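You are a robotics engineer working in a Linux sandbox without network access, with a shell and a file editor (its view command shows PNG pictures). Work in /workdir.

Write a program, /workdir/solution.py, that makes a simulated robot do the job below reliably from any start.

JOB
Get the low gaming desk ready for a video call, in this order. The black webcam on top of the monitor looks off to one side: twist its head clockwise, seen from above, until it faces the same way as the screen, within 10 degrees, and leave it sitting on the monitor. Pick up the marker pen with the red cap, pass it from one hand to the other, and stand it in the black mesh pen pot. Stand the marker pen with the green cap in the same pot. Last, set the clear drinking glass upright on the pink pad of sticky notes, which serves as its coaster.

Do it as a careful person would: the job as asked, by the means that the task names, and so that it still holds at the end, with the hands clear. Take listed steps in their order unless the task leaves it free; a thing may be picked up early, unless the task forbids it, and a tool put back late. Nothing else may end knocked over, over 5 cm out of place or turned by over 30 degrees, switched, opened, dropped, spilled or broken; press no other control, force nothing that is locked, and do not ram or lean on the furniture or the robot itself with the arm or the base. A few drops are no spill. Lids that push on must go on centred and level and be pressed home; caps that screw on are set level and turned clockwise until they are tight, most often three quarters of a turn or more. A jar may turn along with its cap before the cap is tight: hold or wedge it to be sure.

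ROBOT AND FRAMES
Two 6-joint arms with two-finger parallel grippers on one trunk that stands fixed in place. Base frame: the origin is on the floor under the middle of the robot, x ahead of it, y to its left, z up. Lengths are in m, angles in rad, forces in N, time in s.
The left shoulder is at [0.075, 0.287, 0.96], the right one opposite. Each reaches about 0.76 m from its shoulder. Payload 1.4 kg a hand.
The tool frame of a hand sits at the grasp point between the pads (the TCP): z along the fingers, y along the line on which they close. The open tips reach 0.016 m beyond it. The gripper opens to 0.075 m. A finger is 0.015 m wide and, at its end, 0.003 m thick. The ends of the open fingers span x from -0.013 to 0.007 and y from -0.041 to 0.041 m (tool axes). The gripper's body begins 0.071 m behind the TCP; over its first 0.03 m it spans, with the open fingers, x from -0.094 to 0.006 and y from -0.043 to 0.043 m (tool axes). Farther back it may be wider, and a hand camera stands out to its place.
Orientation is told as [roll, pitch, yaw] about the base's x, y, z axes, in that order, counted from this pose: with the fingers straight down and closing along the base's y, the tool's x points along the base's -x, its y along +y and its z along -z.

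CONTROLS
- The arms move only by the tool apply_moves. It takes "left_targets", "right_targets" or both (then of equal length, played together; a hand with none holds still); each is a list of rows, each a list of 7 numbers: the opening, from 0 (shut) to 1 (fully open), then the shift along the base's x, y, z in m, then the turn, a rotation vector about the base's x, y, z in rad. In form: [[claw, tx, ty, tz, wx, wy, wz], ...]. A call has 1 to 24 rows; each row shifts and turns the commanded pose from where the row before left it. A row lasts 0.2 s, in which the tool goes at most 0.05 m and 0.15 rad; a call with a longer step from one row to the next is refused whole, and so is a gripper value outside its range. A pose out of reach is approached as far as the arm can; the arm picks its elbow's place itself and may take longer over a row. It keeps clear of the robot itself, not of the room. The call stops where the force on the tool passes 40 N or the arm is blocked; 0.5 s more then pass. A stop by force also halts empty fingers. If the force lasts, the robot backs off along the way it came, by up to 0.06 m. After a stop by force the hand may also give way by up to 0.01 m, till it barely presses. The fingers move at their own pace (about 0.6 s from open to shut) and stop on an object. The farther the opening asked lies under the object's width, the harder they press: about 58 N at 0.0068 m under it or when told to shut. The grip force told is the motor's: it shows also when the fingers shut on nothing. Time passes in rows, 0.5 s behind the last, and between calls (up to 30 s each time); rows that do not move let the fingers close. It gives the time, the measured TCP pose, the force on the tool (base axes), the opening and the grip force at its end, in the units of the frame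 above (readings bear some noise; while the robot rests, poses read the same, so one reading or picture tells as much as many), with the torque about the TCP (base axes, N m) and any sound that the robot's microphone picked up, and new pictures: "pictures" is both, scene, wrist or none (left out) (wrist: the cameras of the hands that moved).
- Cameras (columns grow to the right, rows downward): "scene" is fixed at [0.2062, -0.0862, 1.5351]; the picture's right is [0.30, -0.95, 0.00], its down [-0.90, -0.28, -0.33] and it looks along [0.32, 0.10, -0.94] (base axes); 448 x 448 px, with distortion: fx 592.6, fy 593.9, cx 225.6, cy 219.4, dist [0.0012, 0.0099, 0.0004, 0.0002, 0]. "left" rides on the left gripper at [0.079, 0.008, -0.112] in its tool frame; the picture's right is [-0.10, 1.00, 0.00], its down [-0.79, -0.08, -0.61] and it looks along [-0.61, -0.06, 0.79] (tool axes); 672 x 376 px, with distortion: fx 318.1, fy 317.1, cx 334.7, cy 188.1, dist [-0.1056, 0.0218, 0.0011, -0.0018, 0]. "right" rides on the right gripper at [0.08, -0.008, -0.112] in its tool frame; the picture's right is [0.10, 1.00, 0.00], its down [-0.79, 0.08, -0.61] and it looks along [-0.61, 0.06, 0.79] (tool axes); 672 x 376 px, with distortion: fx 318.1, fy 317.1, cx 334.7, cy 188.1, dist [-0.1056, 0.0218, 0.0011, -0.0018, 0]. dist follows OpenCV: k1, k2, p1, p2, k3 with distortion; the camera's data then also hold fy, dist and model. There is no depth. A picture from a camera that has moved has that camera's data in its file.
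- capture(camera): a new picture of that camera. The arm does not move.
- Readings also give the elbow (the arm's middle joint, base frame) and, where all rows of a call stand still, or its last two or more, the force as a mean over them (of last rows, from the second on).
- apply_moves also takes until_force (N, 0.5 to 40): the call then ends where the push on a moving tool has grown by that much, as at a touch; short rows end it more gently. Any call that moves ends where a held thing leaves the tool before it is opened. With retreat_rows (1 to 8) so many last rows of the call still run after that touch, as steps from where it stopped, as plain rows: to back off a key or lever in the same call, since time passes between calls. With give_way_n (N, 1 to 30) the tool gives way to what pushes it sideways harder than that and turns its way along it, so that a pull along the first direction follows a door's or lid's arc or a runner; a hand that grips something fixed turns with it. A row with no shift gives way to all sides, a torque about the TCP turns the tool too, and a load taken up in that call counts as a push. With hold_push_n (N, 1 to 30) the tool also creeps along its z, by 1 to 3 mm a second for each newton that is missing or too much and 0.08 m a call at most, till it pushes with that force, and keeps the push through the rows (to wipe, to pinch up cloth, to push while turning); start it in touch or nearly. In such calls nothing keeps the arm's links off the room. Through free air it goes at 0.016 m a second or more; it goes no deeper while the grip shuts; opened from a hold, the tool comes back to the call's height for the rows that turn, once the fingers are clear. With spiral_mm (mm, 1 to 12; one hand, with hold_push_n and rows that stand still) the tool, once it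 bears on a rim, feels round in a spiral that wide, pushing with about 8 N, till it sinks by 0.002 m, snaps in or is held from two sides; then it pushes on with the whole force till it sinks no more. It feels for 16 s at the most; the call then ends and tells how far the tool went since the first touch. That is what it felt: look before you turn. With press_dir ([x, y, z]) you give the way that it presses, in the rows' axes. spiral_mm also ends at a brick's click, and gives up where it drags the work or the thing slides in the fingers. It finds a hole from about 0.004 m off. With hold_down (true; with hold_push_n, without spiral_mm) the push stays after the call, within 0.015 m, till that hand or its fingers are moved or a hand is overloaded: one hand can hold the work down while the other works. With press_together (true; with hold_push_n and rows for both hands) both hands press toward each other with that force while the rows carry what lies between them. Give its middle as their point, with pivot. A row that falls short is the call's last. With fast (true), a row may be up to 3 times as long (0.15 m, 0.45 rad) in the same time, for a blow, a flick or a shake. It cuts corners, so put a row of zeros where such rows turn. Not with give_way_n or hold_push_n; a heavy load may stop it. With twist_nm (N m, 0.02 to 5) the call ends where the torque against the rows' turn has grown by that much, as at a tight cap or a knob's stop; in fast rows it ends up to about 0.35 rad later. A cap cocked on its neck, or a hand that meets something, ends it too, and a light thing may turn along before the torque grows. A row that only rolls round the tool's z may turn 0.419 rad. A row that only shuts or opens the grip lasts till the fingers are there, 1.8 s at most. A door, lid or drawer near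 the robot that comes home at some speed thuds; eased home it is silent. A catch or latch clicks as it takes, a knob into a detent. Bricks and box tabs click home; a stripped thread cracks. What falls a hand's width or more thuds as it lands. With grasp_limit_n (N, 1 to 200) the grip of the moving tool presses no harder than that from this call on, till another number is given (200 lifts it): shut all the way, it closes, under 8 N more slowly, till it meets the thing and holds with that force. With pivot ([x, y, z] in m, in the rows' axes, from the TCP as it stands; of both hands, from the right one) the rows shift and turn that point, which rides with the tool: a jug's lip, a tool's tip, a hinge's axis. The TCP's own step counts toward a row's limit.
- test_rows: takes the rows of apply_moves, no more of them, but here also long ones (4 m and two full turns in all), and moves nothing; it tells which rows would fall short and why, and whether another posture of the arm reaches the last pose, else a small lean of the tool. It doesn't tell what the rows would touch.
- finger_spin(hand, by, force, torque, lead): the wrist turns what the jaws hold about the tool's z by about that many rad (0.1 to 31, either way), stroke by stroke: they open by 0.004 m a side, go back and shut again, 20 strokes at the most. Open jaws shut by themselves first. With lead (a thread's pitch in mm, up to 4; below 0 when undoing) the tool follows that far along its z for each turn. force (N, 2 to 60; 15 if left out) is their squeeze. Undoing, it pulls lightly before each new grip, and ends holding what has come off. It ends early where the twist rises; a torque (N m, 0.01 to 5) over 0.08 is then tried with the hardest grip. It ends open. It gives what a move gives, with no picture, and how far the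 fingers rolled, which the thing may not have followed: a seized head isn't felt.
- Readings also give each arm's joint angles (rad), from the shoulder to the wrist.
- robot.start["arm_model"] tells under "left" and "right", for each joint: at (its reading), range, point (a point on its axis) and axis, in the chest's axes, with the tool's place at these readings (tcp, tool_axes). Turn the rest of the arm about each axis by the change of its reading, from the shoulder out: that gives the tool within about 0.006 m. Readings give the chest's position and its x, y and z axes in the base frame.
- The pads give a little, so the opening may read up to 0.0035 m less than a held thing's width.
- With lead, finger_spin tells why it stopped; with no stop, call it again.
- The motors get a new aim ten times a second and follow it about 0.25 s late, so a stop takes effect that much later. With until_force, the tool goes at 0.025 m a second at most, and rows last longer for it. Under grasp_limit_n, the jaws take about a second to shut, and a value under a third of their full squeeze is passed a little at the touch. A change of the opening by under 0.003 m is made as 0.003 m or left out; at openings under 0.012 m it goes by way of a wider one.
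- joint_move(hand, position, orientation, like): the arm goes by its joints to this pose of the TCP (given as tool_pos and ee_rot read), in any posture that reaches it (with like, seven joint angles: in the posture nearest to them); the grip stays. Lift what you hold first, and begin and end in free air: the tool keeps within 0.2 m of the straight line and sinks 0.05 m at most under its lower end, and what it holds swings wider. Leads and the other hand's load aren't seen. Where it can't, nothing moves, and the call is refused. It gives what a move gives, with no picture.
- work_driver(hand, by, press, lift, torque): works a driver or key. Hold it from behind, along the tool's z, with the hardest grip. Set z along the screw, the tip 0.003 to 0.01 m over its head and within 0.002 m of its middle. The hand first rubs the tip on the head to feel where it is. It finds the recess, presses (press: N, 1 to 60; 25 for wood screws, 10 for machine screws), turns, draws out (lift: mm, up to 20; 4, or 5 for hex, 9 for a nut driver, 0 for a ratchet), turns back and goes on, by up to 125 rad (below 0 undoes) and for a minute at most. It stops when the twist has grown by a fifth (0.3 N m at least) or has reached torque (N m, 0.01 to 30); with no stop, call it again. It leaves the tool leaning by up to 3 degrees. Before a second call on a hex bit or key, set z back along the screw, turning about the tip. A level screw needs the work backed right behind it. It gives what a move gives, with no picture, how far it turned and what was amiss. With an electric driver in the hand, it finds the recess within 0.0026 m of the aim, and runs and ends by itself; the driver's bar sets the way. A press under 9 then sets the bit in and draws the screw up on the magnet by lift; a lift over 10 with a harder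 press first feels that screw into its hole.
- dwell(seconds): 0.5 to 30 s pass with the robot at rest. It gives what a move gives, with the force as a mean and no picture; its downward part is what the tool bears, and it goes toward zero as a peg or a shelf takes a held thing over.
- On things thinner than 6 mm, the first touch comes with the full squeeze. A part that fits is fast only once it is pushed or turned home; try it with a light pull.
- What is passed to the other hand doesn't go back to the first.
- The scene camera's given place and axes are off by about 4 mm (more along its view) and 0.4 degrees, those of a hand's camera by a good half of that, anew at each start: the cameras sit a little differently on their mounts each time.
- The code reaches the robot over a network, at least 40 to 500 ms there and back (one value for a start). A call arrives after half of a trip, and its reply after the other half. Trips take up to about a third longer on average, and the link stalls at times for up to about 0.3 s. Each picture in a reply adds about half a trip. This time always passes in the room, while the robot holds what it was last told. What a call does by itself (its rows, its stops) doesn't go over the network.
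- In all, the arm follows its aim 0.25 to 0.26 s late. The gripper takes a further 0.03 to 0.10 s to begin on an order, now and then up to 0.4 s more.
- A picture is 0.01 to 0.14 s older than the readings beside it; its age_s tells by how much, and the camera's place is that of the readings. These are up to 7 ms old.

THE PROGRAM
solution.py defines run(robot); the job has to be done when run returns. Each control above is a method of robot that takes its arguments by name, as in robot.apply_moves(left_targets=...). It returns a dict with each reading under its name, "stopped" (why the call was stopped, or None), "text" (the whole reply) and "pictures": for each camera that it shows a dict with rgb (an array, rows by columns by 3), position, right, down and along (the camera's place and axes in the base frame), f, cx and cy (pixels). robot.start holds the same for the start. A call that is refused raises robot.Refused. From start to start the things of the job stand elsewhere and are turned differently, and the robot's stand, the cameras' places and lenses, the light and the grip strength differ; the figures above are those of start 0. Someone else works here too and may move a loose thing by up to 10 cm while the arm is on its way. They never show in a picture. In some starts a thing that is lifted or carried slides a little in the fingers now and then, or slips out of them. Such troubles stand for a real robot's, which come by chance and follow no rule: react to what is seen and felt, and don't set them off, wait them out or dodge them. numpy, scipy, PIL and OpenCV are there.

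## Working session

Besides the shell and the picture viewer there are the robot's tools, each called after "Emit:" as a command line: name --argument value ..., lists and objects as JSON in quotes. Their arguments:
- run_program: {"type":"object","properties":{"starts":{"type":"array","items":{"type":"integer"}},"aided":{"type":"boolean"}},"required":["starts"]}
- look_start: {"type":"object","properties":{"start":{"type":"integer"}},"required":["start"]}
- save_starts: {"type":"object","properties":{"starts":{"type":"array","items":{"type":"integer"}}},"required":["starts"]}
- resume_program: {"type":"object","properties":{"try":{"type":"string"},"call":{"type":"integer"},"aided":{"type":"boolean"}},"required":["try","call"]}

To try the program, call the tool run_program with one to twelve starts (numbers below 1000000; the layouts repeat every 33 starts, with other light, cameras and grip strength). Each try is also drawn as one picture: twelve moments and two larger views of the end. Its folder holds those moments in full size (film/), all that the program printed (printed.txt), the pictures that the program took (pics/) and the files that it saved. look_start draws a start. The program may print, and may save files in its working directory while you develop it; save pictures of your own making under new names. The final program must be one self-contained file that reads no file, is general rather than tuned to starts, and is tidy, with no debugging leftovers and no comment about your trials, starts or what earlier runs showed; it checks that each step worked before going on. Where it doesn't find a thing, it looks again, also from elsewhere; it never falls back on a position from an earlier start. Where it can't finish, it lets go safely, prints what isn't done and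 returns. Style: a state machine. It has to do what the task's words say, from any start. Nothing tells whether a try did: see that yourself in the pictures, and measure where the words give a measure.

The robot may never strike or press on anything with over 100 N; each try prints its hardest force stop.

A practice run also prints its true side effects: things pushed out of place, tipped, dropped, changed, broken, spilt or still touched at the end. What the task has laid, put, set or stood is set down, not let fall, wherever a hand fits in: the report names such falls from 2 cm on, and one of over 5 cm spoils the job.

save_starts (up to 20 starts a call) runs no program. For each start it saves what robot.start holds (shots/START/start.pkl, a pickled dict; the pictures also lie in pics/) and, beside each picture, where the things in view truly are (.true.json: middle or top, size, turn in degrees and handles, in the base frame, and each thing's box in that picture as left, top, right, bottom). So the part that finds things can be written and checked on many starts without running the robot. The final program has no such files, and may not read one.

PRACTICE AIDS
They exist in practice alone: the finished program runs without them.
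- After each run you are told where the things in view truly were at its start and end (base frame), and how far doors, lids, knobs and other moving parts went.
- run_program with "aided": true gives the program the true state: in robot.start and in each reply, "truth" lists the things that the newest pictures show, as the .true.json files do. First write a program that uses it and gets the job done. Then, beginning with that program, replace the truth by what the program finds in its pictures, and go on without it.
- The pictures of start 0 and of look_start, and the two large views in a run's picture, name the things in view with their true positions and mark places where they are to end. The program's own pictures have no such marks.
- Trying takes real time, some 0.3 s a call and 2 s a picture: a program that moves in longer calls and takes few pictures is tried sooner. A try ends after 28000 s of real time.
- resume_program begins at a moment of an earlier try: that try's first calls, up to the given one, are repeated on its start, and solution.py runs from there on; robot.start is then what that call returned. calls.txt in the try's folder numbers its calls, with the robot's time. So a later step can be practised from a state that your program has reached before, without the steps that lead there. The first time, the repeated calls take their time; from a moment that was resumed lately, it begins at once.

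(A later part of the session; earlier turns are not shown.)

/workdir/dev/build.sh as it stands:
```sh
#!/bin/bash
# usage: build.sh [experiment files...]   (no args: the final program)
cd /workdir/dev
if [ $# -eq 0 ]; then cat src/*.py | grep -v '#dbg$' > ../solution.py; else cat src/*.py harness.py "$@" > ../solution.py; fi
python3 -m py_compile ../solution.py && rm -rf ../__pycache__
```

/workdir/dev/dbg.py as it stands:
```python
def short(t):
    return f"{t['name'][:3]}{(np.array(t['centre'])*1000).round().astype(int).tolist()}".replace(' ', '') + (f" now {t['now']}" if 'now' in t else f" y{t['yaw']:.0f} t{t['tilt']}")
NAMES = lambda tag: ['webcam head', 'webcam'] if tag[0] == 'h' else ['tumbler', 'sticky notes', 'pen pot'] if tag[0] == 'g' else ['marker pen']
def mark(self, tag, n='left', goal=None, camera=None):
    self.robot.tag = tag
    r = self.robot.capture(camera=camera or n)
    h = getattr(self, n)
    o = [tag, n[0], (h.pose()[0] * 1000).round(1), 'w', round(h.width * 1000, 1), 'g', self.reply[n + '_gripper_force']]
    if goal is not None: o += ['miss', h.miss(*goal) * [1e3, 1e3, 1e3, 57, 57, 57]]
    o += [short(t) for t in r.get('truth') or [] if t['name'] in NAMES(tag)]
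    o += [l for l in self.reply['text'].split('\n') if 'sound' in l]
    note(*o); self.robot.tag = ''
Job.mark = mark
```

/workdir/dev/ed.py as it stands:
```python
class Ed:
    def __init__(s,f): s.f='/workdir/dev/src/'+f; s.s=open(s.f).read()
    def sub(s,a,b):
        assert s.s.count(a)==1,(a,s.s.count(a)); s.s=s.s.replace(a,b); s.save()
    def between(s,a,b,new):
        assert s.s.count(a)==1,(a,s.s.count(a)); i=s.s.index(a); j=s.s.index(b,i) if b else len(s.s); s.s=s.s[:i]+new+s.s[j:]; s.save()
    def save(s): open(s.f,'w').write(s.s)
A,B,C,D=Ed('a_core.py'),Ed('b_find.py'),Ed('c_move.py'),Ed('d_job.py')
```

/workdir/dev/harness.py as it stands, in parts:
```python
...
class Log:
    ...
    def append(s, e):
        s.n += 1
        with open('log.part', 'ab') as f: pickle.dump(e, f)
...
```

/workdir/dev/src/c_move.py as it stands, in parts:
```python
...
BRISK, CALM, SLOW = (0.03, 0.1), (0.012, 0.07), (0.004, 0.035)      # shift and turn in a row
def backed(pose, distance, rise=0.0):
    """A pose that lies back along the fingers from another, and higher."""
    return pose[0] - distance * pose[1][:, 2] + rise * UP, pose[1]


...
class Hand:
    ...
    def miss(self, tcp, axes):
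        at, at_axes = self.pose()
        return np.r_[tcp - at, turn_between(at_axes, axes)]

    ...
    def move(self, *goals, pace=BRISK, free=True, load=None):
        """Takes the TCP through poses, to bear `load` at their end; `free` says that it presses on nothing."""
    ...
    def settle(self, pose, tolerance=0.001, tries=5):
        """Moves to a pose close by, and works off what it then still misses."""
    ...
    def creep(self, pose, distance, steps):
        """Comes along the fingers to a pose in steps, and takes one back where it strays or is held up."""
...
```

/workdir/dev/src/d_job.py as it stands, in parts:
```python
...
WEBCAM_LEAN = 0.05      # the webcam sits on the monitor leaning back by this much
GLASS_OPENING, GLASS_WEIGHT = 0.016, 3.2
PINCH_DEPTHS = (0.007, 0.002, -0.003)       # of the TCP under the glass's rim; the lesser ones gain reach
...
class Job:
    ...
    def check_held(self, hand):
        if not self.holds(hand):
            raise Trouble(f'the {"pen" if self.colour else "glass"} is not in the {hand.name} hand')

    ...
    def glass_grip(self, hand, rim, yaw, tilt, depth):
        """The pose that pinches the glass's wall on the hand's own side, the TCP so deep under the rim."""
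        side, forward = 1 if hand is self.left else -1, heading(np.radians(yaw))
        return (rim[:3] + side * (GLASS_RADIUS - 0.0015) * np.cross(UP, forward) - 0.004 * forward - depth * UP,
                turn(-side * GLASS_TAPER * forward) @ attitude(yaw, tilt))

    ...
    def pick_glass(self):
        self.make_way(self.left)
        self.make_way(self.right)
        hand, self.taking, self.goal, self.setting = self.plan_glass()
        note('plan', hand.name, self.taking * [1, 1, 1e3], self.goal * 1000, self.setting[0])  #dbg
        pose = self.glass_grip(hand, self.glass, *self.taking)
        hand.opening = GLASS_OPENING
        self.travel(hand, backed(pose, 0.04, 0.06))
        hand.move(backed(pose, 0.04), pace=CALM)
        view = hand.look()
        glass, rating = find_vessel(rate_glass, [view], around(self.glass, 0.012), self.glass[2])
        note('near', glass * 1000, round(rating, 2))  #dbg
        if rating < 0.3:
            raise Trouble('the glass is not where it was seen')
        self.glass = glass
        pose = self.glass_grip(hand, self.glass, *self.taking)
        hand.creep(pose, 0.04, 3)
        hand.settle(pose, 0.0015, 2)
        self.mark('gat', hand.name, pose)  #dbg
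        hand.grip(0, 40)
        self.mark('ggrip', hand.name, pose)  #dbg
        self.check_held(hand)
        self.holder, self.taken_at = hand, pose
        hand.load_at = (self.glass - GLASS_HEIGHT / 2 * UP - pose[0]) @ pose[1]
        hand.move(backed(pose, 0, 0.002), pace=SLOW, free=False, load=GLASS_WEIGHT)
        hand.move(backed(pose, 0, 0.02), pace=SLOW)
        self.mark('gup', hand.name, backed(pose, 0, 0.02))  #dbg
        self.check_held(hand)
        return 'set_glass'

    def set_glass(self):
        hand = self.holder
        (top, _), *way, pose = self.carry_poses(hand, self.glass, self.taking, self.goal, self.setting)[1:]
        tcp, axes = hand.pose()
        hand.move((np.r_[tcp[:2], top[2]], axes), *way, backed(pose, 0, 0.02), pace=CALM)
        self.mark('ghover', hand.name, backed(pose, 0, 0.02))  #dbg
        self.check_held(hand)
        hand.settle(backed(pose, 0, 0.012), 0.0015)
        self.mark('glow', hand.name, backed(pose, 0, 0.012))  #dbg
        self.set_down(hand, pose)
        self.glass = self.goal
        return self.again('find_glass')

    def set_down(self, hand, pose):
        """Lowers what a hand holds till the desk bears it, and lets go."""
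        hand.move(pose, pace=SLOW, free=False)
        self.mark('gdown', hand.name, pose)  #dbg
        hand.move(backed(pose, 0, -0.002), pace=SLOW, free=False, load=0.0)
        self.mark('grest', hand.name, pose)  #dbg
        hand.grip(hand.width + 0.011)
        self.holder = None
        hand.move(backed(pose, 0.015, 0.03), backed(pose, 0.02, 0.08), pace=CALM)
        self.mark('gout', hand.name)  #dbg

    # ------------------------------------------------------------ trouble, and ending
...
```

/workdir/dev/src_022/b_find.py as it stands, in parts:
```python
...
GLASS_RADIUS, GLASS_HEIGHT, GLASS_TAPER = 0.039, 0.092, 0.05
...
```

```bash
cd /workdir/runs; for s in 34 37 47; do sed -n '/== find_glass/,$p' 023_start$s/notes.txt | tail -17 | grep -v "^==\|peak\|misses" | sed 's/pen\[[^ ]* y[^ ]* t[0-9]*//' | cut -c1-150; echo; done
```

```text
near [313.   43.7 399. ] 0.48
gat r [319.2   5.4 392.6] w 15.7 g 0.1 miss [-0.4  1.  -0.7  0.1  0.1  0.1]  tum[305,40,354] y-90 t0 sti[305,-195,313] y-90 t0
ggrip r [319.6   4.4 392.2] w 4.2 g 35.7 miss [-0.8  2.  -0.3  0.7  0.1 -0. ]  tum[303,39,356] y-87 t2 sti[305,-195,313] y-90 t0
gup r [321.    7.3 411.9] w 4.2 g 35.9 miss [-2.2 -0.8  0.1  0.1 -0.4 -0. ]  tum[303,41,375] y-87 t3 sti[305,-195,313] y-90 t0
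ghover r [ 311.4 -232.3  421.1] w 4.2 g 35.2 miss [1.7 1.7 0.9 0.1 0.  0.1]  tum[304,-192,385] y-102 t3 sti[305,-195,313] y-90 t0
glow r [ 313.7 -230.1  413.9] w 4.2 g 35.3 miss [-0.5 -0.4  0.1 -0.   0.1 -0. ]  tum[306,-191,377] y-102 t3 sti[305,-195,313] y-90 t0
gdown r [ 313.7 -230.7  402.9] w 4.2 g 35.9 miss [-0.5  0.1 -0.9 -0.   0.1  0.1]  tum[306,-192,366] y-102 t3 sti[305,-195,313] y-90 t0
grest r [ 315.  -230.8  402.2] w 4.2 g 35.8 miss [-1.8  0.2 -0.3  0.1  0.3  0. ]  tum[306,-191,366] y-102 t3 sti[305,-195,313] y-90 t0
gout r [ 306.4 -231.4  501.6] w 15.4 g 0.0  tum[307,-188,364] y-100 t0 sti[305,-195,313] y-90 t0
seek glass [ 319.2 -186.5  409. ] [] 0.55
seek pad [ 315.6 -193.   317. ] [1.3] 0.67
gfound r [ 265.  -246.2  583.9] w 74.9 g 0.1  tum[307,-188,364] y-100 t0 sti[305,-195,313] y-90 t0

near [293.2 -19.9 400.5] 0.54
gat r [293.6 -57.8 393.5] w 16.1 g 0.0 miss [ 0.5  0.1  0.   0.1  0.1 -0.2]  tum[305,-10,354] y-90 t0 sti[305,-245,313] y-90 t0
ggrip r [293.5 -56.6 393.1] w 5.0 g 33.6 miss [ 0.6 -1.   0.5 -0.1 -0.4 -0.3]  tum[300,-10,355] y-83 t1 sti[305,-245,313] y-90 t0
gup r [297.5 -52.7 415.4] w 4.8 g 31.6 miss [-3.4 -4.9 -1.9 -0.7  0.2 -0.1]  tum[301,-8,371] y-85 t2 sti[305,-245,313] y-90 t0
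ghover r [ 288.3 -290.9  424.5] w 3.8 g 34.0 miss [ 1.4  0.1 -1.  -0.2 -0.1 -0.1]  tum[305,-246,378] y-90 t1 sti[305,-245,313] y-90 t0
glow r [ 288.9 -290.7  415. ] w 3.8 g 34.3 miss [ 0.8 -0.   0.5  0.2  0.   0.3]  tum[307,-247,368] y-90 t2 sti[305,-245,313] y-90 t0
gdown r [ 293.6 -291.3  409.6] w 3.8 g 33.9 miss [-3.8  0.6 -6.1 -0.2  0.8 -0. ]  tum[309,-246,364] y-90 t0 sti[305,-245,313] y-90 t0
grest r [ 293.2 -291.2  408.8] w 3.8 g 34.0 miss [-3.5  0.5 -5.3 -0.1  1.   0. ]  tum[310,-246,364] y-90 t1 sti[306,-245,313] y-90 t0
gout r [ 280.  -293.5  500.8] w 14.9 g 0.0  tum[310,-245,364] y-90 t0 sti[306,-245,313] y-90 t0
seek glass [ 294.1 -253.7  410.5] [] 0.61
seek pad [ 288.6 -253.3  318.5] [-2.9] 0.66
gfound r [ 236.3 -304.5  586. ] w 74.9 g 0.0  tum[310,-245,364] y-90 t0 sti[306,-245,313] y-90 t0

near [284.9  35.3 402. ] 0.32
gat r [315.9  12.8 395.8] w 15.9 g 0.0 miss [-0.6  0.3 -0.8 -0.5  0.3 -0.1]  tum[305,46,354] y-93 t0 sti[305,-145,313] y-90 t0
ggrip r [316.2  13.6 395.1] w 4.4 g 33.6 miss [-0.8 -0.5 -0.1 -0.4  0.7  0.1]  tum[305,44,355] y-89 t1 sti[305,-145,313] y-90 t0
gup r [318.5  18.4 416.8] w 4.4 g 34.2 miss [-3.1 -5.4 -1.8 -1.1  0.9  0. ]  tum[304,48,375] y-89 t2 sti[305,-145,313] y-90 t0
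ghover r [ 291.8 -189.2  424.3] w 4.4 g 33.3 miss [-1.8 -0.   0.7  0.   0.4  0.3]  tum[308,-141,384] y-127 t2 sti[305,-145,313] y-90 t0
glow r [ 288.9 -190.   416.8] w 4.4 g 34.2 miss [ 1.1  0.8  0.2  0.2 -0.3  0. ]  tum[304,-143,375] y-127 t2 sti[305,-145,313] y-90 t0
gdown r [ 291.  -187.5  406.2] w 4.4 g 33.8 miss [-0.9 -1.7 -1.1 -0.1  0.1 -0.3]  tum[305,-141,365] y-126 t2 sti[305,-145,313] y-90 t0
grest r [ 291.5 -188.1  405.9] w 4.4 g 34.1 miss [-1.5 -1.1 -0.9 -0.   0.1 -0. ]  tum[306,-141,365] y-126 t2 sti[305,-145,313] y-90 t0
gout r [ 279.6 -194.1  502.3] w 15.5 g 0.0  tum[305,-140,364] y-127 t0 sti[305,-145,313] y-90 t0
seek glass [ 279.2 -148.   412. ] [] 0.64
seek pad [ 278.8 -153.5  320. ] [-1.8] 0.73
gfound r [ 228.1 -203.5  607.1] w 75.1 g 0.1  tum[305,-140,364] y-127 t0 sti[305,-145,313] y-90 t0
```

```bash
cd /workdir/dev; python3 - <<'E'
exec(open('ed.py').read())
D.sub("GLASS_OPENING, GLASS_WEIGHT = 0.016, 3.2","GLASS_OPENING, GLASS_WEIGHT = 0.02, 3.2")
D.sub("(GLASS_RADIUS - 0.0015) * np.cross","(GLASS_RADIUS - 0.003) * np.cross")
D.sub("        hand.creep(pose, 0.04, 3)\n","        hand.settle(backed(pose, 0.036), 0.0015, 3)\n        hand.creep(pose, 0.036, 6)\n")
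D.between("        hand.move((np.r_[tcp[:2], top[2]], axes), *way","        self.set_down(hand, pose)",'''        hand.move((np.r_[tcp[:2], top[2]], axes), *way, backed(pose, 0, 0.02), pace=CALM)
        self.mark('ghover', hand.name, backed(pose, 0, 0.02))  #dbg
        self.check_held(hand)
''')
D.between("    def set_down","        self.mark('grest'",'''    def set_down(self, hand, pose):
        """Lowers what a hand holds till the desk bears it, which is early if it has slid in the fingers; lets go."""
        hand.settle(backed(pose, 0, 0.018), 0.0015, 3)
        for rise in (0.012, 0.008, 0.004, 0.0):
            hand.move(backed(pose, 0, rise), pace=SLOW, free=False)
            if hand.miss(*backed(pose, 0, rise))[2] < -0.003:
                break
        self.mark('gdown', hand.name, pose)  #dbg
        pose = backed(pose, 0, -hand.miss(*pose)[2])
        hand.move(backed(pose, 0, -0.002), pace=SLOW, free=False, load=0.0)
''')
E
sed -n '/def set_glass/,/trouble, and ending/p' src/d_job.py; grep -h "^hold" ../runs/02[0-3]_*/notes.txt | python3 -c "
import sys,re,numpy as np
o=[]
for l in sys.stdin:
    a,b,c=[np.array([float(x) for x in m.replace(',',' ').split()]) for m in re.findall(r'\[([^\]]*)\]',l)]
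    o.append(b-a)
o=np.array(o); o[:,3]=(o[:,3]+180)%360-180; print(len(o),np.percentile(o,[0,5,50,95,100],axis=0).round(1))"
```

```text
    def set_glass(self):
        hand = self.holder
        (top, _), *way, pose = self.carry_poses(hand, self.glass, self.taking, self.goal, self.setting)[1:]
        tcp, axes = hand.pose()
        hand.move((np.r_[tcp[:2], top[2]], axes), *way, backed(pose, 0, 0.02), pace=CALM)
        self.mark('ghover', hand.name, backed(pose, 0, 0.02))  #dbg
        self.check_held(hand)
        self.set_down(hand, pose)
        self.glass = self.goal
        return self.again('find_glass')

    def set_down(self, hand, pose):
        """Lowers what a hand holds till the desk bears it, which is early if it has slid in the fingers; lets go."""
        hand.settle(backed(pose, 0, 0.018), 0.0015, 3)
        for rise in (0.012, 0.008, 0.004, 0.0):
            hand.move(backed(pose, 0, rise), pace=SLOW, free=False)
            if hand.miss(*backed(pose, 0, rise))[2] < -0.003:
                break
        self.mark('gdown', hand.name, pose)  #dbg
        pose = backed(pose, 0, -hand.miss(*pose)[2])
        hand.move(backed(pose, 0, -0.002), pace=SLOW, free=False, load=0.0)
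        self.mark('grest', hand.name, pose)  #dbg
        hand.grip(hand.width + 0.011)
        self.holder = None
        hand.move(backed(pose, 0.015, 0.03), backed(pose, 0.02, 0.08), pace=CALM)
        self.mark('gout', hand.name)  #dbg

    # ------------------------------------------------------------ trouble, and ending
108 [[-3.9 -2.3 -1.9 -5.4]
 [-2.9 -2.  -1.  -3. ]
 [-1.  -0.7  1.1 -1.1]
 [ 0.8  0.8  3.6  0.3]
 [ 1.7  1.9  4.8  1. ]]
```

```bash
cd /workdir/dev; ./build.sh dbg.py; cat > sm.py <<'E'
import sys,glob,re
for d in sorted(glob.glob('/workdir/runs/'+sys.argv[1]+'_*')):
    n=open(d+'/notes.txt').read()
    print(d.split('/')[-1],'misses',re.findall(r'misses \[(.*?)\]',n)[0] if 'misses' in n else '')
    print('    pen',[re.sub(r'\s+',' ',m) for m in re.findall(r'\nat l .*?miss \[(\s*\S+\s+\S+\s+\S+)',n)],'plans',[re.sub(r'\s+',' ',m) for m in re.findall(r'\nplan (.*?\])',n)],'near',re.findall(r'\nnear \[[^\]]*\] (\d\S+)',n))
    for l in n.split('\n'):
        if l.startswith('TROUBLE'): print('   ',l[:150])
E
```

```text
(no output)
```

Emit:
run_program --starts '[33,36,41,44,45,48,51,54,73,75]' --aided true

```text
start 33: the program ran to its end; ended at 420 s after 238 calls; force stops 0; side effects: none; picture: runs/024_start33/film.png
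truly, at the start (base frame, m): webcam head middle [0.563, 0.046, 0.739], turned to 40.0 degrees (shut -60.0, open 60.0); marker pen middle [0.343, 0.04, 0.409], turned -90.0 degrees; pen pot middle [0.348, -0.088, 0.357], turned -175.0 degrees; marker pen middle [0.367, 0.04, 0.409], turned -90.0 degrees; tumbler middle [0.355, 0.04, 0.354], turned -90.0 degrees; sticky notes middle [0.349, -0.195, 0.313], turned 93.0 degrees; webcam middle [0.569, 0.046, 0.695], turned -90.0 degrees; extension lead plug middle [0.309, 0.486, 0.76], turned -6.0 degrees
truly, at the end (base frame, m): webcam head middle [0.562, 0.043, 0.739], turned to -0.0 degrees (shut -60.0, open 60.0); marker pen middle [0.333, -0.087, 0.378], turned 162.0 degrees; pen pot middle [0.348, -0.088, 0.357], turned -175.0 degrees; marker pen middle [0.344, -0.069, 0.378], turned 162.0 degrees; tumbler middle [0.347, -0.194, 0.364], turned -106.0 degrees; sticky notes middle [0.349, -0.195, 0.313], turned 93.0 degrees; lamp plug middle [0.259, 0.49, 0.5], turned -6.0 degrees; decimal key middle [0.427, -0.201, 0.332], slid to -0.0 (shut 0.0, open 0.004); keypad enter key middle [0.436, -0.219, 0.333], slid to -0.0 (shut 0.0, open 0.004); keypad zero key middle [0.427, -0.182, 0.332], slid to -0.0 (shut 0.0, open 0.004); forward mouse button middle [0.441, -0.262, 0.33], slid to -0.0 (shut 0.0, open 0.001); mouse middle [0.429, -0.292, 0.329], turned -99.0 degrees; keypad three key middle [0.446, -0.201, 0.333], slid to -0.0 (shut 0.0, open 0.004); forward arrow key middle [0.428, -0.159, 0.332], slid to -0.0 (shut 0.0, open 0.004); keypad two key middle [0.446, -0.182, 0.333], slid to -0.0 (shut 0.0, open 0.004); main mouse button middle [0.464, -0.281, 0.334], slid to -0.0 (shut 0.0, open 0.001)
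truly, parts that move: webcam head turns from -60 (shut) to 60 (open) degrees: 40 at the start, -0 to 40 on the way, -0 at the end; monitor screen turns from -4 (shut) to 15 (open) degrees: -0 at the start, -0.2 to -0 on the way, -0.2 at the end; keypad zero key slides from 0 (shut) to 4 (open) mm: -0 at the start, -0 to -0 on the way, -0 at the end; forward arrow key slides from 0 (shut) to 4 (open) mm: -0 at the start, -0 to -0 on the way, -0 at the end; decimal key slides from 0 (shut) to 4 (open) mm: -0 at the start, -0 to -0 on the way, -0 at the end; down arrow key slides from 0 (shut) to 4 (open) mm: -0 at the start, -0 to -0 on the way, -0 at the end; keypad one key slides from 0 (shut) to 4 (open) mm: -0 at the start, -0 to -0 on the way, -0 at the end; keypad two key slides from 0 (shut) to 4 (open) mm: -0 at the start, -0 to -0 on the way, -0 at the end
The job is done.

start 36: the program ran to its end; ended at 460 s after 238 calls; force stops 0; side effects: none; picture: runs/024_start36/film.png
truly, at the start (base frame, m): webcam head middle [0.563, 0.046, 0.739], turned to 40.0 degrees (shut -60.0, open 60.0); marker pen middle [0.343, 0.04, 0.409], turned -90.0 degrees; pen pot middle [0.355, -0.088, 0.357], turned 0.0 degrees; marker pen middle [0.367, 0.04, 0.409], turned -90.0 degrees; tumbler middle [0.355, 0.04, 0.354], turned -90.0 degrees; sticky notes middle [0.349, -0.187, 0.313], turned 102.0 degrees; webcam middle [0.569, 0.046, 0.695], turned -90.0 degrees
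truly, at the end (base frame, m): webcam head middle [0.562, 0.043, 0.739], turned to 0.2 degrees (shut -60.0, open 60.0); marker pen middle [0.34, -0.09, 0.378], turned 165.0 degrees; pen pot middle [0.355, -0.088, 0.357], turned 0.0 degrees; marker pen middle [0.348, -0.071, 0.378], turned 166.0 degrees; tumbler middle [0.348, -0.187, 0.364], turned -108.0 degrees; sticky notes middle [0.349, -0.187, 0.313], turned 102.0 degrees; headset middle [0.407, 0.253, 0.37], turned -90.0 degrees; webcam middle [0.569, 0.043, 0.695], turned -92.0 degrees; lamp cord middle [0.329, 0.414, 0.359]; forward mouse button middle [0.441, -0.262, 0.33], slid to -0.0 (shut 0.0, open 0.001); menu mouse button middle [0.458, -0.313, 0.334], slid to -0.0 (shut 0.0, open 0.001); scroll wheel middle [0.464, -0.297, 0.334], turned to -0.0 degrees (shut 0.0, open 360.0); main mouse button middle [0.464, -0.281, 0.334], slid to -0.0 (shut 0.0, open 0.001); mouse middle [0.429, -0.292, 0.329], turned -99.0 degrees; keypad enter key middle [0.436, -0.219, 0.333], slid to -0.0 (shut 0.0, open 0.004); headset volume wheel middle [0.354, 0.174, 0.336], turned to 120.0 degrees (shut 0.0, open 240.0)
truly, parts that move: webcam head turns from -60 (shut) to 60 (open) degrees: 40 at the start, 0.2 to 40 on the way, 0.2 at the end; monitor screen turns from -4 (shut) to 15 (open) degrees: -0 at the start, -0.2 to -0 on the way, -0.2 at the end; keypad zero key slides from 0 (shut) to 4 (open) mm: -0 at the start, -0 to -0 on the way, -0 at the end; forward arrow key slides from 0 (shut) to 4 (open) mm: -0 at the start, -0 to -0 on the way, -0 at the end; decimal key slides from 0 (shut) to 4 (open) mm: -0 at the start, -0 to -0 on the way, -0 at the end; down arrow key slides from 0 (shut) to 4 (open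) mm: -0 at the start, -0 to -0 on the way, -0 at the end; keypad two key slides from 0 (shut) to 4 (open) mm: -0 at the start, -0 to -0 on the way, -0 at the end; keypad one key slides from 0 (shut) to 4 (open) mm: -0 at the start, -0 to -0 on the way, -0 at the end
The job is done.

start 41: the program ran to its end; ended at 467 s after 249 calls; force stops 0; side effects: none; picture: runs/024_start41/film.png
truly, at the start (base frame, m): webcam head middle [0.513, -0.004, 0.739], turned to 40.0 degrees (shut -60.0, open 60.0); marker pen middle [0.293, -0.01, 0.409], turned -90.0 degrees; pen pot middle [0.302, -0.15, 0.357], turned -90.0 degrees; marker pen middle [0.317, -0.01, 0.409], turned -90.0 degrees; tumbler middle [0.305, -0.01, 0.354], turned -90.0 degrees; sticky notes middle [0.305, -0.245, 0.313], turned -90.0 degrees; webcam middle [0.519, -0.004, 0.695], turned -90.0 degrees
truly, at the end (base frame, m): webcam head middle [0.512, -0.006, 0.739], turned to -0.7 degrees (shut -60.0, open 60.0); marker pen middle [0.295, -0.153, 0.374], turned 170.0 degrees; pen pot middle [0.302, -0.15, 0.357], turned -90.0 degrees; marker pen middle [0.294, -0.133, 0.378], turned 176.0 degrees; tumbler middle [0.308, -0.243, 0.364], turned -90.0 degrees; sticky notes middle [0.305, -0.245, 0.313], turned -90.0 degrees; lamp plug middle [0.209, 0.44, 0.5], turned -6.0 degrees; decimal key middle [0.377, -0.25, 0.332], slid to -0.0 (shut 0.0, open 0.004); keypad enter key middle [0.386, -0.269, 0.333], slid to -0.0 (shut 0.0, open 0.004); keypad zero key middle [0.377, -0.232, 0.332], slid to -0.0 (shut 0.0, open 0.004); forward mouse button middle [0.391, -0.312, 0.33], slid to -0.0 (shut 0.0, open 0.001); mouse middle [0.379, -0.342, 0.329], turned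 -99.0 degrees; keypad three key middle [0.396, -0.251, 0.333], slid to -0.0 (shut 0.0, open 0.004); forward arrow key middle [0.378, -0.209, 0.332], slid to -0.0 (shut 0.0, open 0.004); keypad two key middle [0.396, -0.232, 0.333], slid to -0.0 (shut 0.0, open 0.004); main mouse button middle [0.414, -0.331, 0.334], slid to -0.0 (shut 0.0, open 0.001)
truly, parts that move: webcam head turns from -60 (shut) to 60 (open) degrees: 40 at the start, -0.7 to 40 on the way, -0.7 at the end; monitor screen turns from -4 (shut) to 15 (open) degrees: -0 at the start, -0.2 to -0 on the way, -0.2 at the end; back arrow key slides from 0 (shut) to 4 (open) mm: -0 at the start, -0 to -0 on the way, -0 at the end; down arrow key slides from 0 (shut) to 4 (open) mm: -0 at the start, -0 to -0 on the way, -0 at the end; second control key slides from 0 (shut) to 4 (open) mm: -0 at the start, -0 to -0 on the way, -0 at the end; up arrow key slides from 0 (shut) to 4 (open) mm: -0 at the start, -0 to -0 on the way, -0 at the end; second shift key slides from 0 (shut) to 4 (open) mm: -0 at the start, -0 to -0 on the way, -0 at the end; forward arrow key slides from 0 (shut) to 4 (open) mm: -0 at the start, -0 to -0 on the way, -0 at the end
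The job is done.

start 44: the program ran to its end; ended at 421 s after 236 calls; force stops 0; side effects: none; picture: runs/024_start44/film.png
truly, at the start (base frame, m): webcam head middle [0.563, 0.046, 0.739], turned to 40.0 degrees (shut -60.0, open 60.0); marker pen middle [0.343, 0.04, 0.409], turned -90.0 degrees; pen pot middle [0.352, -0.1, 0.357], turned -90.0 degrees; marker pen middle [0.367, 0.04, 0.409], turned -90.0 degrees; tumbler middle [0.355, 0.04, 0.354], turned -90.0 degrees; sticky notes middle [0.355, -0.195, 0.313], turned -90.0 degrees; webcam middle [0.569, 0.046, 0.695], turned -90.0 degrees
truly, at the end (base frame, m): webcam head middle [0.562, 0.043, 0.739], turned to -0.2 degrees (shut -60.0, open 60.0); marker pen middle [0.337, -0.101, 0.378], turned 177.0 degrees; pen pot middle [0.352, -0.1, 0.357], turned -90.0 degrees; marker pen middle [0.346, -0.082, 0.377], turned 177.0 degrees; tumbler middle [0.357, -0.195, 0.364], turned -86.0 degrees; sticky notes middle [0.355, -0.195, 0.313], turned -90.0 degrees; lamp plug middle [0.259, 0.49, 0.5], turned -6.0 degrees; decimal key middle [0.427, -0.2, 0.332], slid to -0.0 (shut 0.0, open 0.004); keypad enter key middle [0.436, -0.219, 0.333], slid to -0.0 (shut 0.0, open 0.004); keypad zero key middle [0.428, -0.182, 0.332], slid to -0.0 (shut 0.0, open 0.004); forward mouse button middle [0.441, -0.262, 0.33], slid to -0.0 (shut 0.0, open 0.001); mouse middle [0.429, -0.292, 0.329], turned -99.0 degrees; keypad three key middle [0.446, -0.201, 0.333], slid to -0.0 (shut 0.0, open 0.004); forward arrow key middle [0.428, -0.159, 0.332], slid to -0.0 (shut 0.0, open 0.004); keypad two key middle [0.446, -0.182, 0.333], slid to -0.0 (shut 0.0, open 0.004); main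 mouse button middle [0.464, -0.281, 0.334], slid to -0.0 (shut 0.0, open 0.001)
truly, parts that move: webcam head turns from -60 (shut) to 60 (open) degrees: 40 at the start, -0.2 to 40 on the way, -0.2 at the end; monitor screen turns from -4 (shut) to 15 (open) degrees: -0 at the start, -0.2 to -0 on the way, -0.2 at the end; keypad zero key slides from 0 (shut) to 4 (open) mm: -0 at the start, -0 to -0 on the way, -0 at the end; forward arrow key slides from 0 (shut) to 4 (open) mm: -0 at the start, -0 to -0 on the way, -0 at the end; decimal key slides from 0 (shut) to 4 (open) mm: -0 at the start, -0 to -0 on the way, -0 at the end; down arrow key slides from 0 (shut) to 4 (open) mm: -0 at the start, -0 to -0 on the way, -0 at the end; keypad two key slides from 0 (shut) to 4 (open) mm: -0 at the start, -0 to -0 on the way, -0 at the end; keypad one key slides from 0 (shut) to 4 (open) mm: -0 at the start, -0 to -0 on the way, -0 at the end
The job is done.

start 45: the program ran to its end; ended at 436 s after 242 calls; force stops 0; side effects: none; picture: runs/024_start45/film.png
truly, at the start (base frame, m): webcam head middle [0.513, 0.046, 0.739], turned to 40.0 degrees (shut -60.0, open 60.0); marker pen middle [0.293, 0.04, 0.409], turned -90.0 degrees; pen pot middle [0.302, -0.1, 0.357], turned -90.0 degrees; marker pen middle [0.317, 0.04, 0.409], turned -90.0 degrees; tumbler middle [0.305, 0.04, 0.354], turned -90.0 degrees; sticky notes middle [0.305, -0.195, 0.313], turned -90.0 degrees; webcam middle [0.519, 0.046, 0.695], turned -90.0 degrees
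truly, at the end (base frame, m): webcam head middle [0.513, 0.044, 0.739], turned to -2.1 degrees (shut -60.0, open 60.0); marker pen middle [0.286, -0.103, 0.378], turned 162.0 degrees; pen pot middle [0.302, -0.1, 0.357], turned -90.0 degrees; marker pen middle [0.295, -0.085, 0.378], turned 161.0 degrees; tumbler middle [0.308, -0.194, 0.364], turned -130.0 degrees; sticky notes middle [0.305, -0.195, 0.313], turned -90.0 degrees; webcam middle [0.519, 0.045, 0.695], turned -90.0 degrees; decimal key middle [0.377, -0.201, 0.332], slid to -0.0 (shut 0.0, open 0.004); keypad enter key middle [0.386, -0.219, 0.333], slid to -0.0 (shut 0.0, open 0.004); keypad zero key middle [0.377, -0.182, 0.332], slid to -0.0 (shut 0.0, open 0.004); forward mouse button middle [0.391, -0.262, 0.33], slid to -0.0 (shut 0.0, open 0.001); keypad three key middle [0.396, -0.201, 0.333], slid to -0.0 (shut 0.0, open 0.004); mouse middle [0.379, -0.292, 0.329], turned -99.0 degrees; forward arrow key middle [0.378, -0.159, 0.332], slid to -0.0 (shut 0.0, open 0.004); keypad two key middle [0.396, -0.182, 0.333], slid to -0.0 (shut 0.0, open 0.004); main mouse button middle [0.414, -0.281, 0.334], slid to -0.0 (shut 0.0, open 0.001)
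truly, parts that move: webcam head turns from -60 (shut) to 60 (open) degrees: 40 at the start, -2.1 to 40.4 on the way, -2.1 at the end; monitor screen turns from -4 (shut) to 15 (open) degrees: -0 at the start, -0.2 to -0 on the way, -0.2 at the end; forward arrow key slides from 0 (shut) to 4 (open) mm: -0 at the start, -0 to -0 on the way, -0 at the end; keypad zero key slides from 0 (shut) to 4 (open) mm: -0 at the start, -0 to -0 on the way, -0 at the end; keypad one key slides from 0 (shut) to 4 (open) mm: -0 at the start, -0 to -0 on the way, -0 at the end; down arrow key slides from 0 (shut) to 4 (open) mm: -0 at the start, -0 to -0 on the way, -0 at the end; keypad two key slides from 0 (shut) to 4 (open) mm: -0 at the start, -0 to -0 on the way, -0 at the end; decimal key slides from 0 (shut) to 4 (open) mm: -0 at the start, -0 to -0 on the way, -0 at the end
The job is done.

start 48: the program ran to its end; ended at 518 s after 403 calls; force stops 0; side effects: none; picture: runs/024_start48/film.png
truly, at the start (base frame, m): webcam head middle [0.563, 0.096, 0.739], turned to 40.0 degrees (shut -60.0, open 60.0); marker pen middle [0.343, 0.09, 0.409], turned -90.0 degrees; pen pot middle [0.352, -0.05, 0.357], turned -90.0 degrees; marker pen middle [0.367, 0.09, 0.409], turned -90.0 degrees; tumbler middle [0.355, 0.09, 0.354], turned -90.0 degrees; sticky notes middle [0.355, -0.145, 0.313], turned -90.0 degrees; webcam middle [0.569, 0.096, 0.695], turned -90.0 degrees
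truly, at the end (base frame, m): webcam head middle [0.562, 0.094, 0.739], turned to 0.2 degrees (shut -60.0, open 60.0); marker pen middle [0.336, -0.051, 0.378], turned 169.0 degrees; pen pot middle [0.352, -0.05, 0.357], turned -90.0 degrees; marker pen middle [0.345, -0.033, 0.378], turned 167.0 degrees; tumbler middle [0.354, -0.142, 0.364], turned -146.0 degrees; sticky notes middle [0.355, -0.145, 0.313], turned -90.0 degrees; webcam middle [0.569, 0.094, 0.695], turned -92.0 degrees; headset middle [0.408, 0.303, 0.37], turned -90.0 degrees; headset volume wheel middle [0.354, 0.224, 0.336], turned to 120.0 degrees (shut 0.0, open 240.0); monitor screen middle [0.561, 0.04, 0.524], turned to -0.2 degrees (shut -4.0, open 15.0); menu mouse button middle [0.458, -0.263, 0.334], slid to -0.0 (shut 0.0, open 0.001); scroll wheel middle [0.464, -0.247, 0.334], turned to -0.0 degrees (shut 0.0, open 360.0); control key middle [0.434, 0.191, 0.332], slid to -0.0 (shut 0.0, open 0.004); mouse middle [0.429, -0.242, 0.329], turned -99.0 degrees; main mouse button middle [0.464, -0.231, 0.334], slid to -0.0 (shut 0.0, open 0.001); shift key middle [0.452, 0.182, 0.333], slid to -0.0 (shut 0.0, open 0.004)
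truly, parts that move: webcam head turns from -60 (shut) to 60 (open) degrees: 40 at the start, 0.2 to 40 on the way, 0.2 at the end; monitor screen turns from -4 (shut) to 15 (open) degrees: -0 at the start, -0.2 to -0 on the way, -0.2 at the end; decimal key slides from 0 (shut) to 4 (open) mm: -0 at the start, -0 to -0 on the way, -0 at the end; keypad enter key slides from 0 (shut) to 4 (open) mm: -0 at the start, -0 to -0 on the way, -0 at the end; keypad zero key slides from 0 (shut) to 4 (open) mm: -0 at the start, -0 to -0 on the way, -0 at the end; keypad three key slides from 0 (shut) to 4 (open) mm: -0 at the start, -0 to -0 on the way, -0 at the end; keypad two key slides from 0 (shut) to 4 (open) mm: -0 at the start, -0 to -0 on the way, -0 at the end; forward arrow key slides from 0 (shut) to 4 (open) mm: -0 at the start, -0 to -0 on the way, -0 at the end
The job is done.

start 51: the program ran to its end; ended at 507 s after 396 calls; force stops 0; side effects: none; picture: runs/024_start51/film.png
truly, at the start (base frame, m): webcam head middle [0.563, 0.096, 0.739], turned to 40.0 degrees (shut -60.0, open 60.0); marker pen middle [0.343, 0.09, 0.409], turned -90.0 degrees; pen pot middle [0.352, -0.05, 0.357], turned -90.0 degrees; marker pen middle [0.367, 0.09, 0.409], turned -90.0 degrees; tumbler middle [0.355, 0.09, 0.354], turned -90.0 degrees; sticky notes middle [0.355, -0.145, 0.313], turned -90.0 degrees; webcam middle [0.569, 0.096, 0.695], turned -90.0 degrees
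truly, at the end (base frame, m): webcam head middle [0.562, 0.094, 0.739], turned to 0.3 degrees (shut -60.0, open 60.0); marker pen middle [0.338, -0.051, 0.377], turned 173.0 degrees; pen pot middle [0.352, -0.05, 0.357], turned -90.0 degrees; marker pen middle [0.344, -0.032, 0.378], turned 177.0 degrees; tumbler middle [0.353, -0.14, 0.364], turned -145.0 degrees; sticky notes middle [0.355, -0.145, 0.313], turned -90.0 degrees; webcam middle [0.569, 0.094, 0.695], turned -92.0 degrees; headset middle [0.407, 0.303, 0.37], turned -90.0 degrees; headset volume wheel middle [0.354, 0.224, 0.336], turned to 120.0 degrees (shut 0.0, open 240.0); menu mouse button middle [0.458, -0.263, 0.334], slid to -0.0 (shut 0.0, open 0.001); scroll wheel middle [0.464, -0.247, 0.334], turned to -0.0 degrees (shut 0.0, open 360.0); main mouse button middle [0.464, -0.231, 0.334], slid to -0.0 (shut 0.0, open 0.001); mouse middle [0.429, -0.242, 0.329], turned -99.0 degrees; forward mouse button middle [0.441, -0.212, 0.33], slid to -0.0 (shut 0.0, open 0.001); lamp cord middle [0.329, 0.465, 0.359]; monitor screen middle [0.561, 0.04, 0.524], turned to -0.2 degrees (shut -4.0, open 15.0)
truly, parts that move: webcam head turns from -60 (shut) to 60 (open) degrees: 40 at the start, 0.3 to 40 on the way, 0.3 at the end; monitor screen turns from -4 (shut) to 15 (open) degrees: -0 at the start, -0.2 to -0 on the way, -0.2 at the end; decimal key slides from 0 (shut) to 4 (open) mm: -0 at the start, -0 to -0 on the way, -0 at the end; keypad enter key slides from 0 (shut) to 4 (open) mm: -0 at the start, -0 to -0 on the way, -0 at the end; keypad zero key slides from 0 (shut) to 4 (open) mm: -0 at the start, -0 to -0 on the way, -0 at the end; keypad three key slides from 0 (shut) to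 4 (open) mm: -0 at the start, -0 to -0 on the way, -0 at the end; keypad two key slides from 0 (shut) to 4 (open) mm: -0 at the start, -0 to -0 on the way, -0 at the end; forward arrow key slides from 0 (shut) to 4 (open) mm: -0 at the start, -0 to -0 on the way, -0 at the end
The job is done.

start 54: the program ran to its end; ended at 594 s after 401 calls; force stops 0; side effects: none; picture: runs/024_start54/film.png
truly, at the start (base frame, m): webcam head middle [0.563, 0.096, 0.739], turned to 40.0 degrees (shut -60.0, open 60.0); marker pen middle [0.343, 0.09, 0.409], turned -90.0 degrees; pen pot middle [0.352, -0.05, 0.357], turned -90.0 degrees; marker pen middle [0.367, 0.09, 0.409], turned -90.0 degrees; tumbler middle [0.355, 0.09, 0.354], turned -90.0 degrees; sticky notes middle [0.355, -0.145, 0.313], turned -90.0 degrees; webcam middle [0.569, 0.096, 0.695], turned -90.0 degrees; extension lead plug middle [0.309, 0.536, 0.76], turned -6.0 degrees
truly, at the end (base frame, m): webcam head middle [0.563, 0.094, 0.739], turned to -0.6 degrees (shut -60.0, open 60.0); marker pen middle [0.346, -0.052, 0.374], turned 176.0 degrees; pen pot middle [0.352, -0.05, 0.357], turned -90.0 degrees; marker pen middle [0.345, -0.033, 0.377], turned 177.0 degrees; tumbler middle [0.355, -0.141, 0.364], turned -152.0 degrees; sticky notes middle [0.355, -0.145, 0.313], turned -90.0 degrees; webcam middle [0.569, 0.095, 0.695], turned -90.0 degrees; headset middle [0.408, 0.303, 0.37], turned -90.0 degrees; headset volume wheel middle [0.354, 0.224, 0.336], turned to 120.0 degrees (shut 0.0, open 240.0); menu mouse button middle [0.458, -0.263, 0.334], slid to -0.0 (shut 0.0, open 0.001); scroll wheel middle [0.464, -0.247, 0.334], turned to -0.0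 degrees (shut 0.0, open 360.0); mouse middle [0.429, -0.242, 0.329], turned -99.0 degrees; main mouse button middle [0.464, -0.231, 0.334], slid to -0.0 (shut 0.0, open 0.001); lamp cord middle [0.329, 0.464, 0.359]; keypad enter key middle [0.436, -0.169, 0.333], slid to -0.0 (shut 0.0, open 0.004); control key middle [0.434, 0.191, 0.332], slid to -0.0 (shut 0.0, open 0.004)
truly, parts that move: webcam head turns from -60 (shut) to 60 (open) degrees: 40 at the start, -0.6 to 40 on the way, -0.6 at the end; monitor screen turns from -4 (shut) to 15 (open) degrees: -0 at the start, -0.2 to -0 on the way, -0.2 at the end; decimal key slides from 0 (shut) to 4 (open) mm: -0 at the start, -0 to -0 on the way, -0 at the end; keypad enter key slides from 0 (shut) to 4 (open) mm: -0 at the start, -0 to -0 on the way, -0 at the end; keypad zero key slides from 0 (shut) to 4 (open) mm: -0 at the start, -0 to -0 on the way, -0 at the end; keypad three key slides from 0 (shut) to 4 (open) mm: -0 at the start, -0 to -0 on the way, -0 at the end; keypad two key slides from 0 (shut) to 4 (open) mm: -0 at the start, -0 to -0 on the way, -0 at the end; forward arrow key slides from 0 (shut) to 4 (open) mm: -0 at the start, -0 to -0 on the way, -0 at the end
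The job is done.

start 73: the program ran to its end; ended at 528 s after 446 calls; force stops 0; side effects: none; picture: runs/024_start73/film.png
truly, at the start (base frame, m): webcam head middle [0.513, 0.096, 0.739], turned to 40.0 degrees (shut -60.0, open 60.0); marker pen middle [0.293, 0.09, 0.409], turned -90.0 degrees; pen pot middle [0.29, -0.043, 0.357], turned -99.0 degrees; marker pen middle [0.317, 0.09, 0.409], turned -90.0 degrees; tumbler middle [0.305, 0.09, 0.354], turned -90.0 degrees; sticky notes middle [0.305, -0.145, 0.313], turned -90.0 degrees; webcam middle [0.519, 0.096, 0.695], turned -90.0 degrees; monitor screen middle [0.511, 0.04, 0.524], turned to -0.0 degrees (shut -4.0, open 15.0)
truly, at the end (base frame, m): webcam head middle [0.512, 0.093, 0.739], turned to -0.2 degrees (shut -60.0, open 60.0); marker pen middle [0.283, -0.045, 0.374], turned 168.0 degrees; pen pot middle [0.29, -0.043, 0.357], turned -99.0 degrees; marker pen middle [0.287, -0.027, 0.376], turned 169.0 degrees; tumbler middle [0.308, -0.14, 0.364], turned -122.0 degrees; sticky notes middle [0.305, -0.145, 0.313], turned -90.0 degrees; webcam middle [0.519, 0.093, 0.695], turned -92.0 degrees; headset middle [0.357, 0.303, 0.37], turned -90.0 degrees; monitor screen middle [0.511, 0.04, 0.524], turned to -0.2 degrees (shut -4.0, open 15.0); menu mouse button middle [0.408, -0.263, 0.334], slid to -0.0 (shut 0.0, open 0.001); scroll wheel middle [0.414, -0.247, 0.334], turned to -0.0 degrees (shut 0.0, open 360.0); main mouse button middle [0.414, -0.231, 0.334], slid to -0.0 (shut 0.0, open 0.001); headset volume wheel middle [0.304, 0.224, 0.336], turned to 120.0 degrees (shut 0.0, open 240.0); forward mouse button middle [0.391, -0.212, 0.33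], slid to -0.0 (shut 0.0, open 0.001); mouse middle [0.379, -0.242, 0.329], turned -99.0 degrees; control key middle [0.384, 0.191, 0.332], slid to -0.0 (shut 0.0, open 0.004)
truly, parts that move: webcam head turns from -60 (shut) to 60 (open) degrees: 40 at the start, -0.2 to 40 on the way, -0.2 at the end; monitor screen turns from -4 (shut) to 15 (open) degrees: -0 at the start, -0.2 to -0 on the way, -0.2 at the end; keypad enter key slides from 0 (shut) to 4 (open) mm: -0 at the start, -0 to -0 on the way, -0 at the end; decimal key slides from 0 (shut) to 4 (open) mm: -0 at the start, -0 to -0 on the way, -0 at the end; keypad three key slides from 0 (shut) to 4 (open) mm: -0 at the start, -0 to -0 on the way, -0 at the end; keypad zero key slides from 0 (shut) to 4 (open) mm: -0 at the start, -0 to -0 on the way, -0 at the end; keypad six key slides from 0 (shut) to 4 (open) mm: -0 at the start, -0 to -0 on the way, -0 at the end; keypad two key slides from 0 (shut) to 4 (open) mm: -0 at the start, -0 to -0 on the way, -0 at the end
The job is done.

start 75: the program ran to its end; ended at 562 s after 381 calls; force stops 0; side effects: none; picture: runs/024_start75/film.png
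truly, at the start (base frame, m): webcam head middle [0.513, 0.096, 0.739], turned to 40.0 degrees (shut -60.0, open 60.0); marker pen middle [0.293, 0.09, 0.409], turned -90.0 degrees; pen pot middle [0.302, -0.05, 0.357], turned -90.0 degrees; marker pen middle [0.317, 0.09, 0.409], turned -90.0 degrees; tumbler middle [0.305, 0.09, 0.354], turned -90.0 degrees; sticky notes middle [0.305, -0.145, 0.313], turned -90.0 degrees; webcam middle [0.519, 0.096, 0.695], turned -90.0 degrees; monitor screen middle [0.511, 0.039, 0.524], turned to -0.0 degrees (shut -4.0, open 15.0)
truly, at the end (base frame, m): webcam head middle [0.513, 0.095, 0.739], turned to -1.3 degrees (shut -60.0, open 60.0); marker pen middle [0.295, -0.053, 0.374], turned 170.0 degrees; pen pot middle [0.302, -0.05, 0.357], turned -90.0 degrees; marker pen middle [0.295, -0.032, 0.378], turned 177.0 degrees; tumbler middle [0.307, -0.143, 0.364], turned -140.0 degrees; sticky notes middle [0.305, -0.145, 0.313], turned -90.0 degrees; webcam middle [0.519, 0.095, 0.695], turned -90.0 degrees; headset middle [0.357, 0.303, 0.37], turned -90.0 degrees; monitor screen middle [0.511, 0.039, 0.524], turned to -0.2 degrees (shut -4.0, open 15.0); menu mouse button middle [0.408, -0.263, 0.334], slid to -0.0 (shut 0.0, open 0.001); scroll wheel middle [0.414, -0.247, 0.334], turned to -0.0 degrees (shut 0.0, open 360.0); lamp plug middle [0.209, 0.54, 0.5], turned -6.0 degrees; main mouse button middle [0.414, -0.231, 0.334], slid to -0.0 (shut 0.0, open 0.001); headset volume wheel middle [0.304, 0.224, 0.336], turned to 120.0 degrees (shut 0.0, open 240.0); mouse middle [0.379, -0.242, 0.329], turned -99.0 degrees; forward mouse button middle [0.391, -0.212, 0.33], slid to -0.0 (shut 0.0, open 0.001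)
truly, parts that move: webcam head turns from -60 (shut) to 60 (open) degrees: 40 at the start, -1.3 to 40 on the way, -1.3 at the end; monitor screen turns from -4 (shut) to 15 (open) degrees: -0 at the start, -0.2 to -0 on the way, -0.2 at the end; keypad enter key slides from 0 (shut) to 4 (open) mm: -0 at the start, -0 to -0 on the way, -0 at the end; decimal key slides from 0 (shut) to 4 (open) mm: -0 at the start, -0 to -0 on the way, -0 at the end; keypad three key slides from 0 (shut) to 4 (open) mm: -0 at the start, -0 to -0 on the way, -0 at the end; keypad zero key slides from 0 (shut) to 4 (open) mm: -0 at the start, -0 to -0 on the way, -0 at the end; keypad two key slides from 0 (shut) to 4 (open) mm: -0 at the start, -0 to -0 on the way, -0 at the end; keypad six key slides from 0 (shut) to 4 (open) mm: -0 at the start, -0 to -0 on the way, -0 at the end
The job is done.
```

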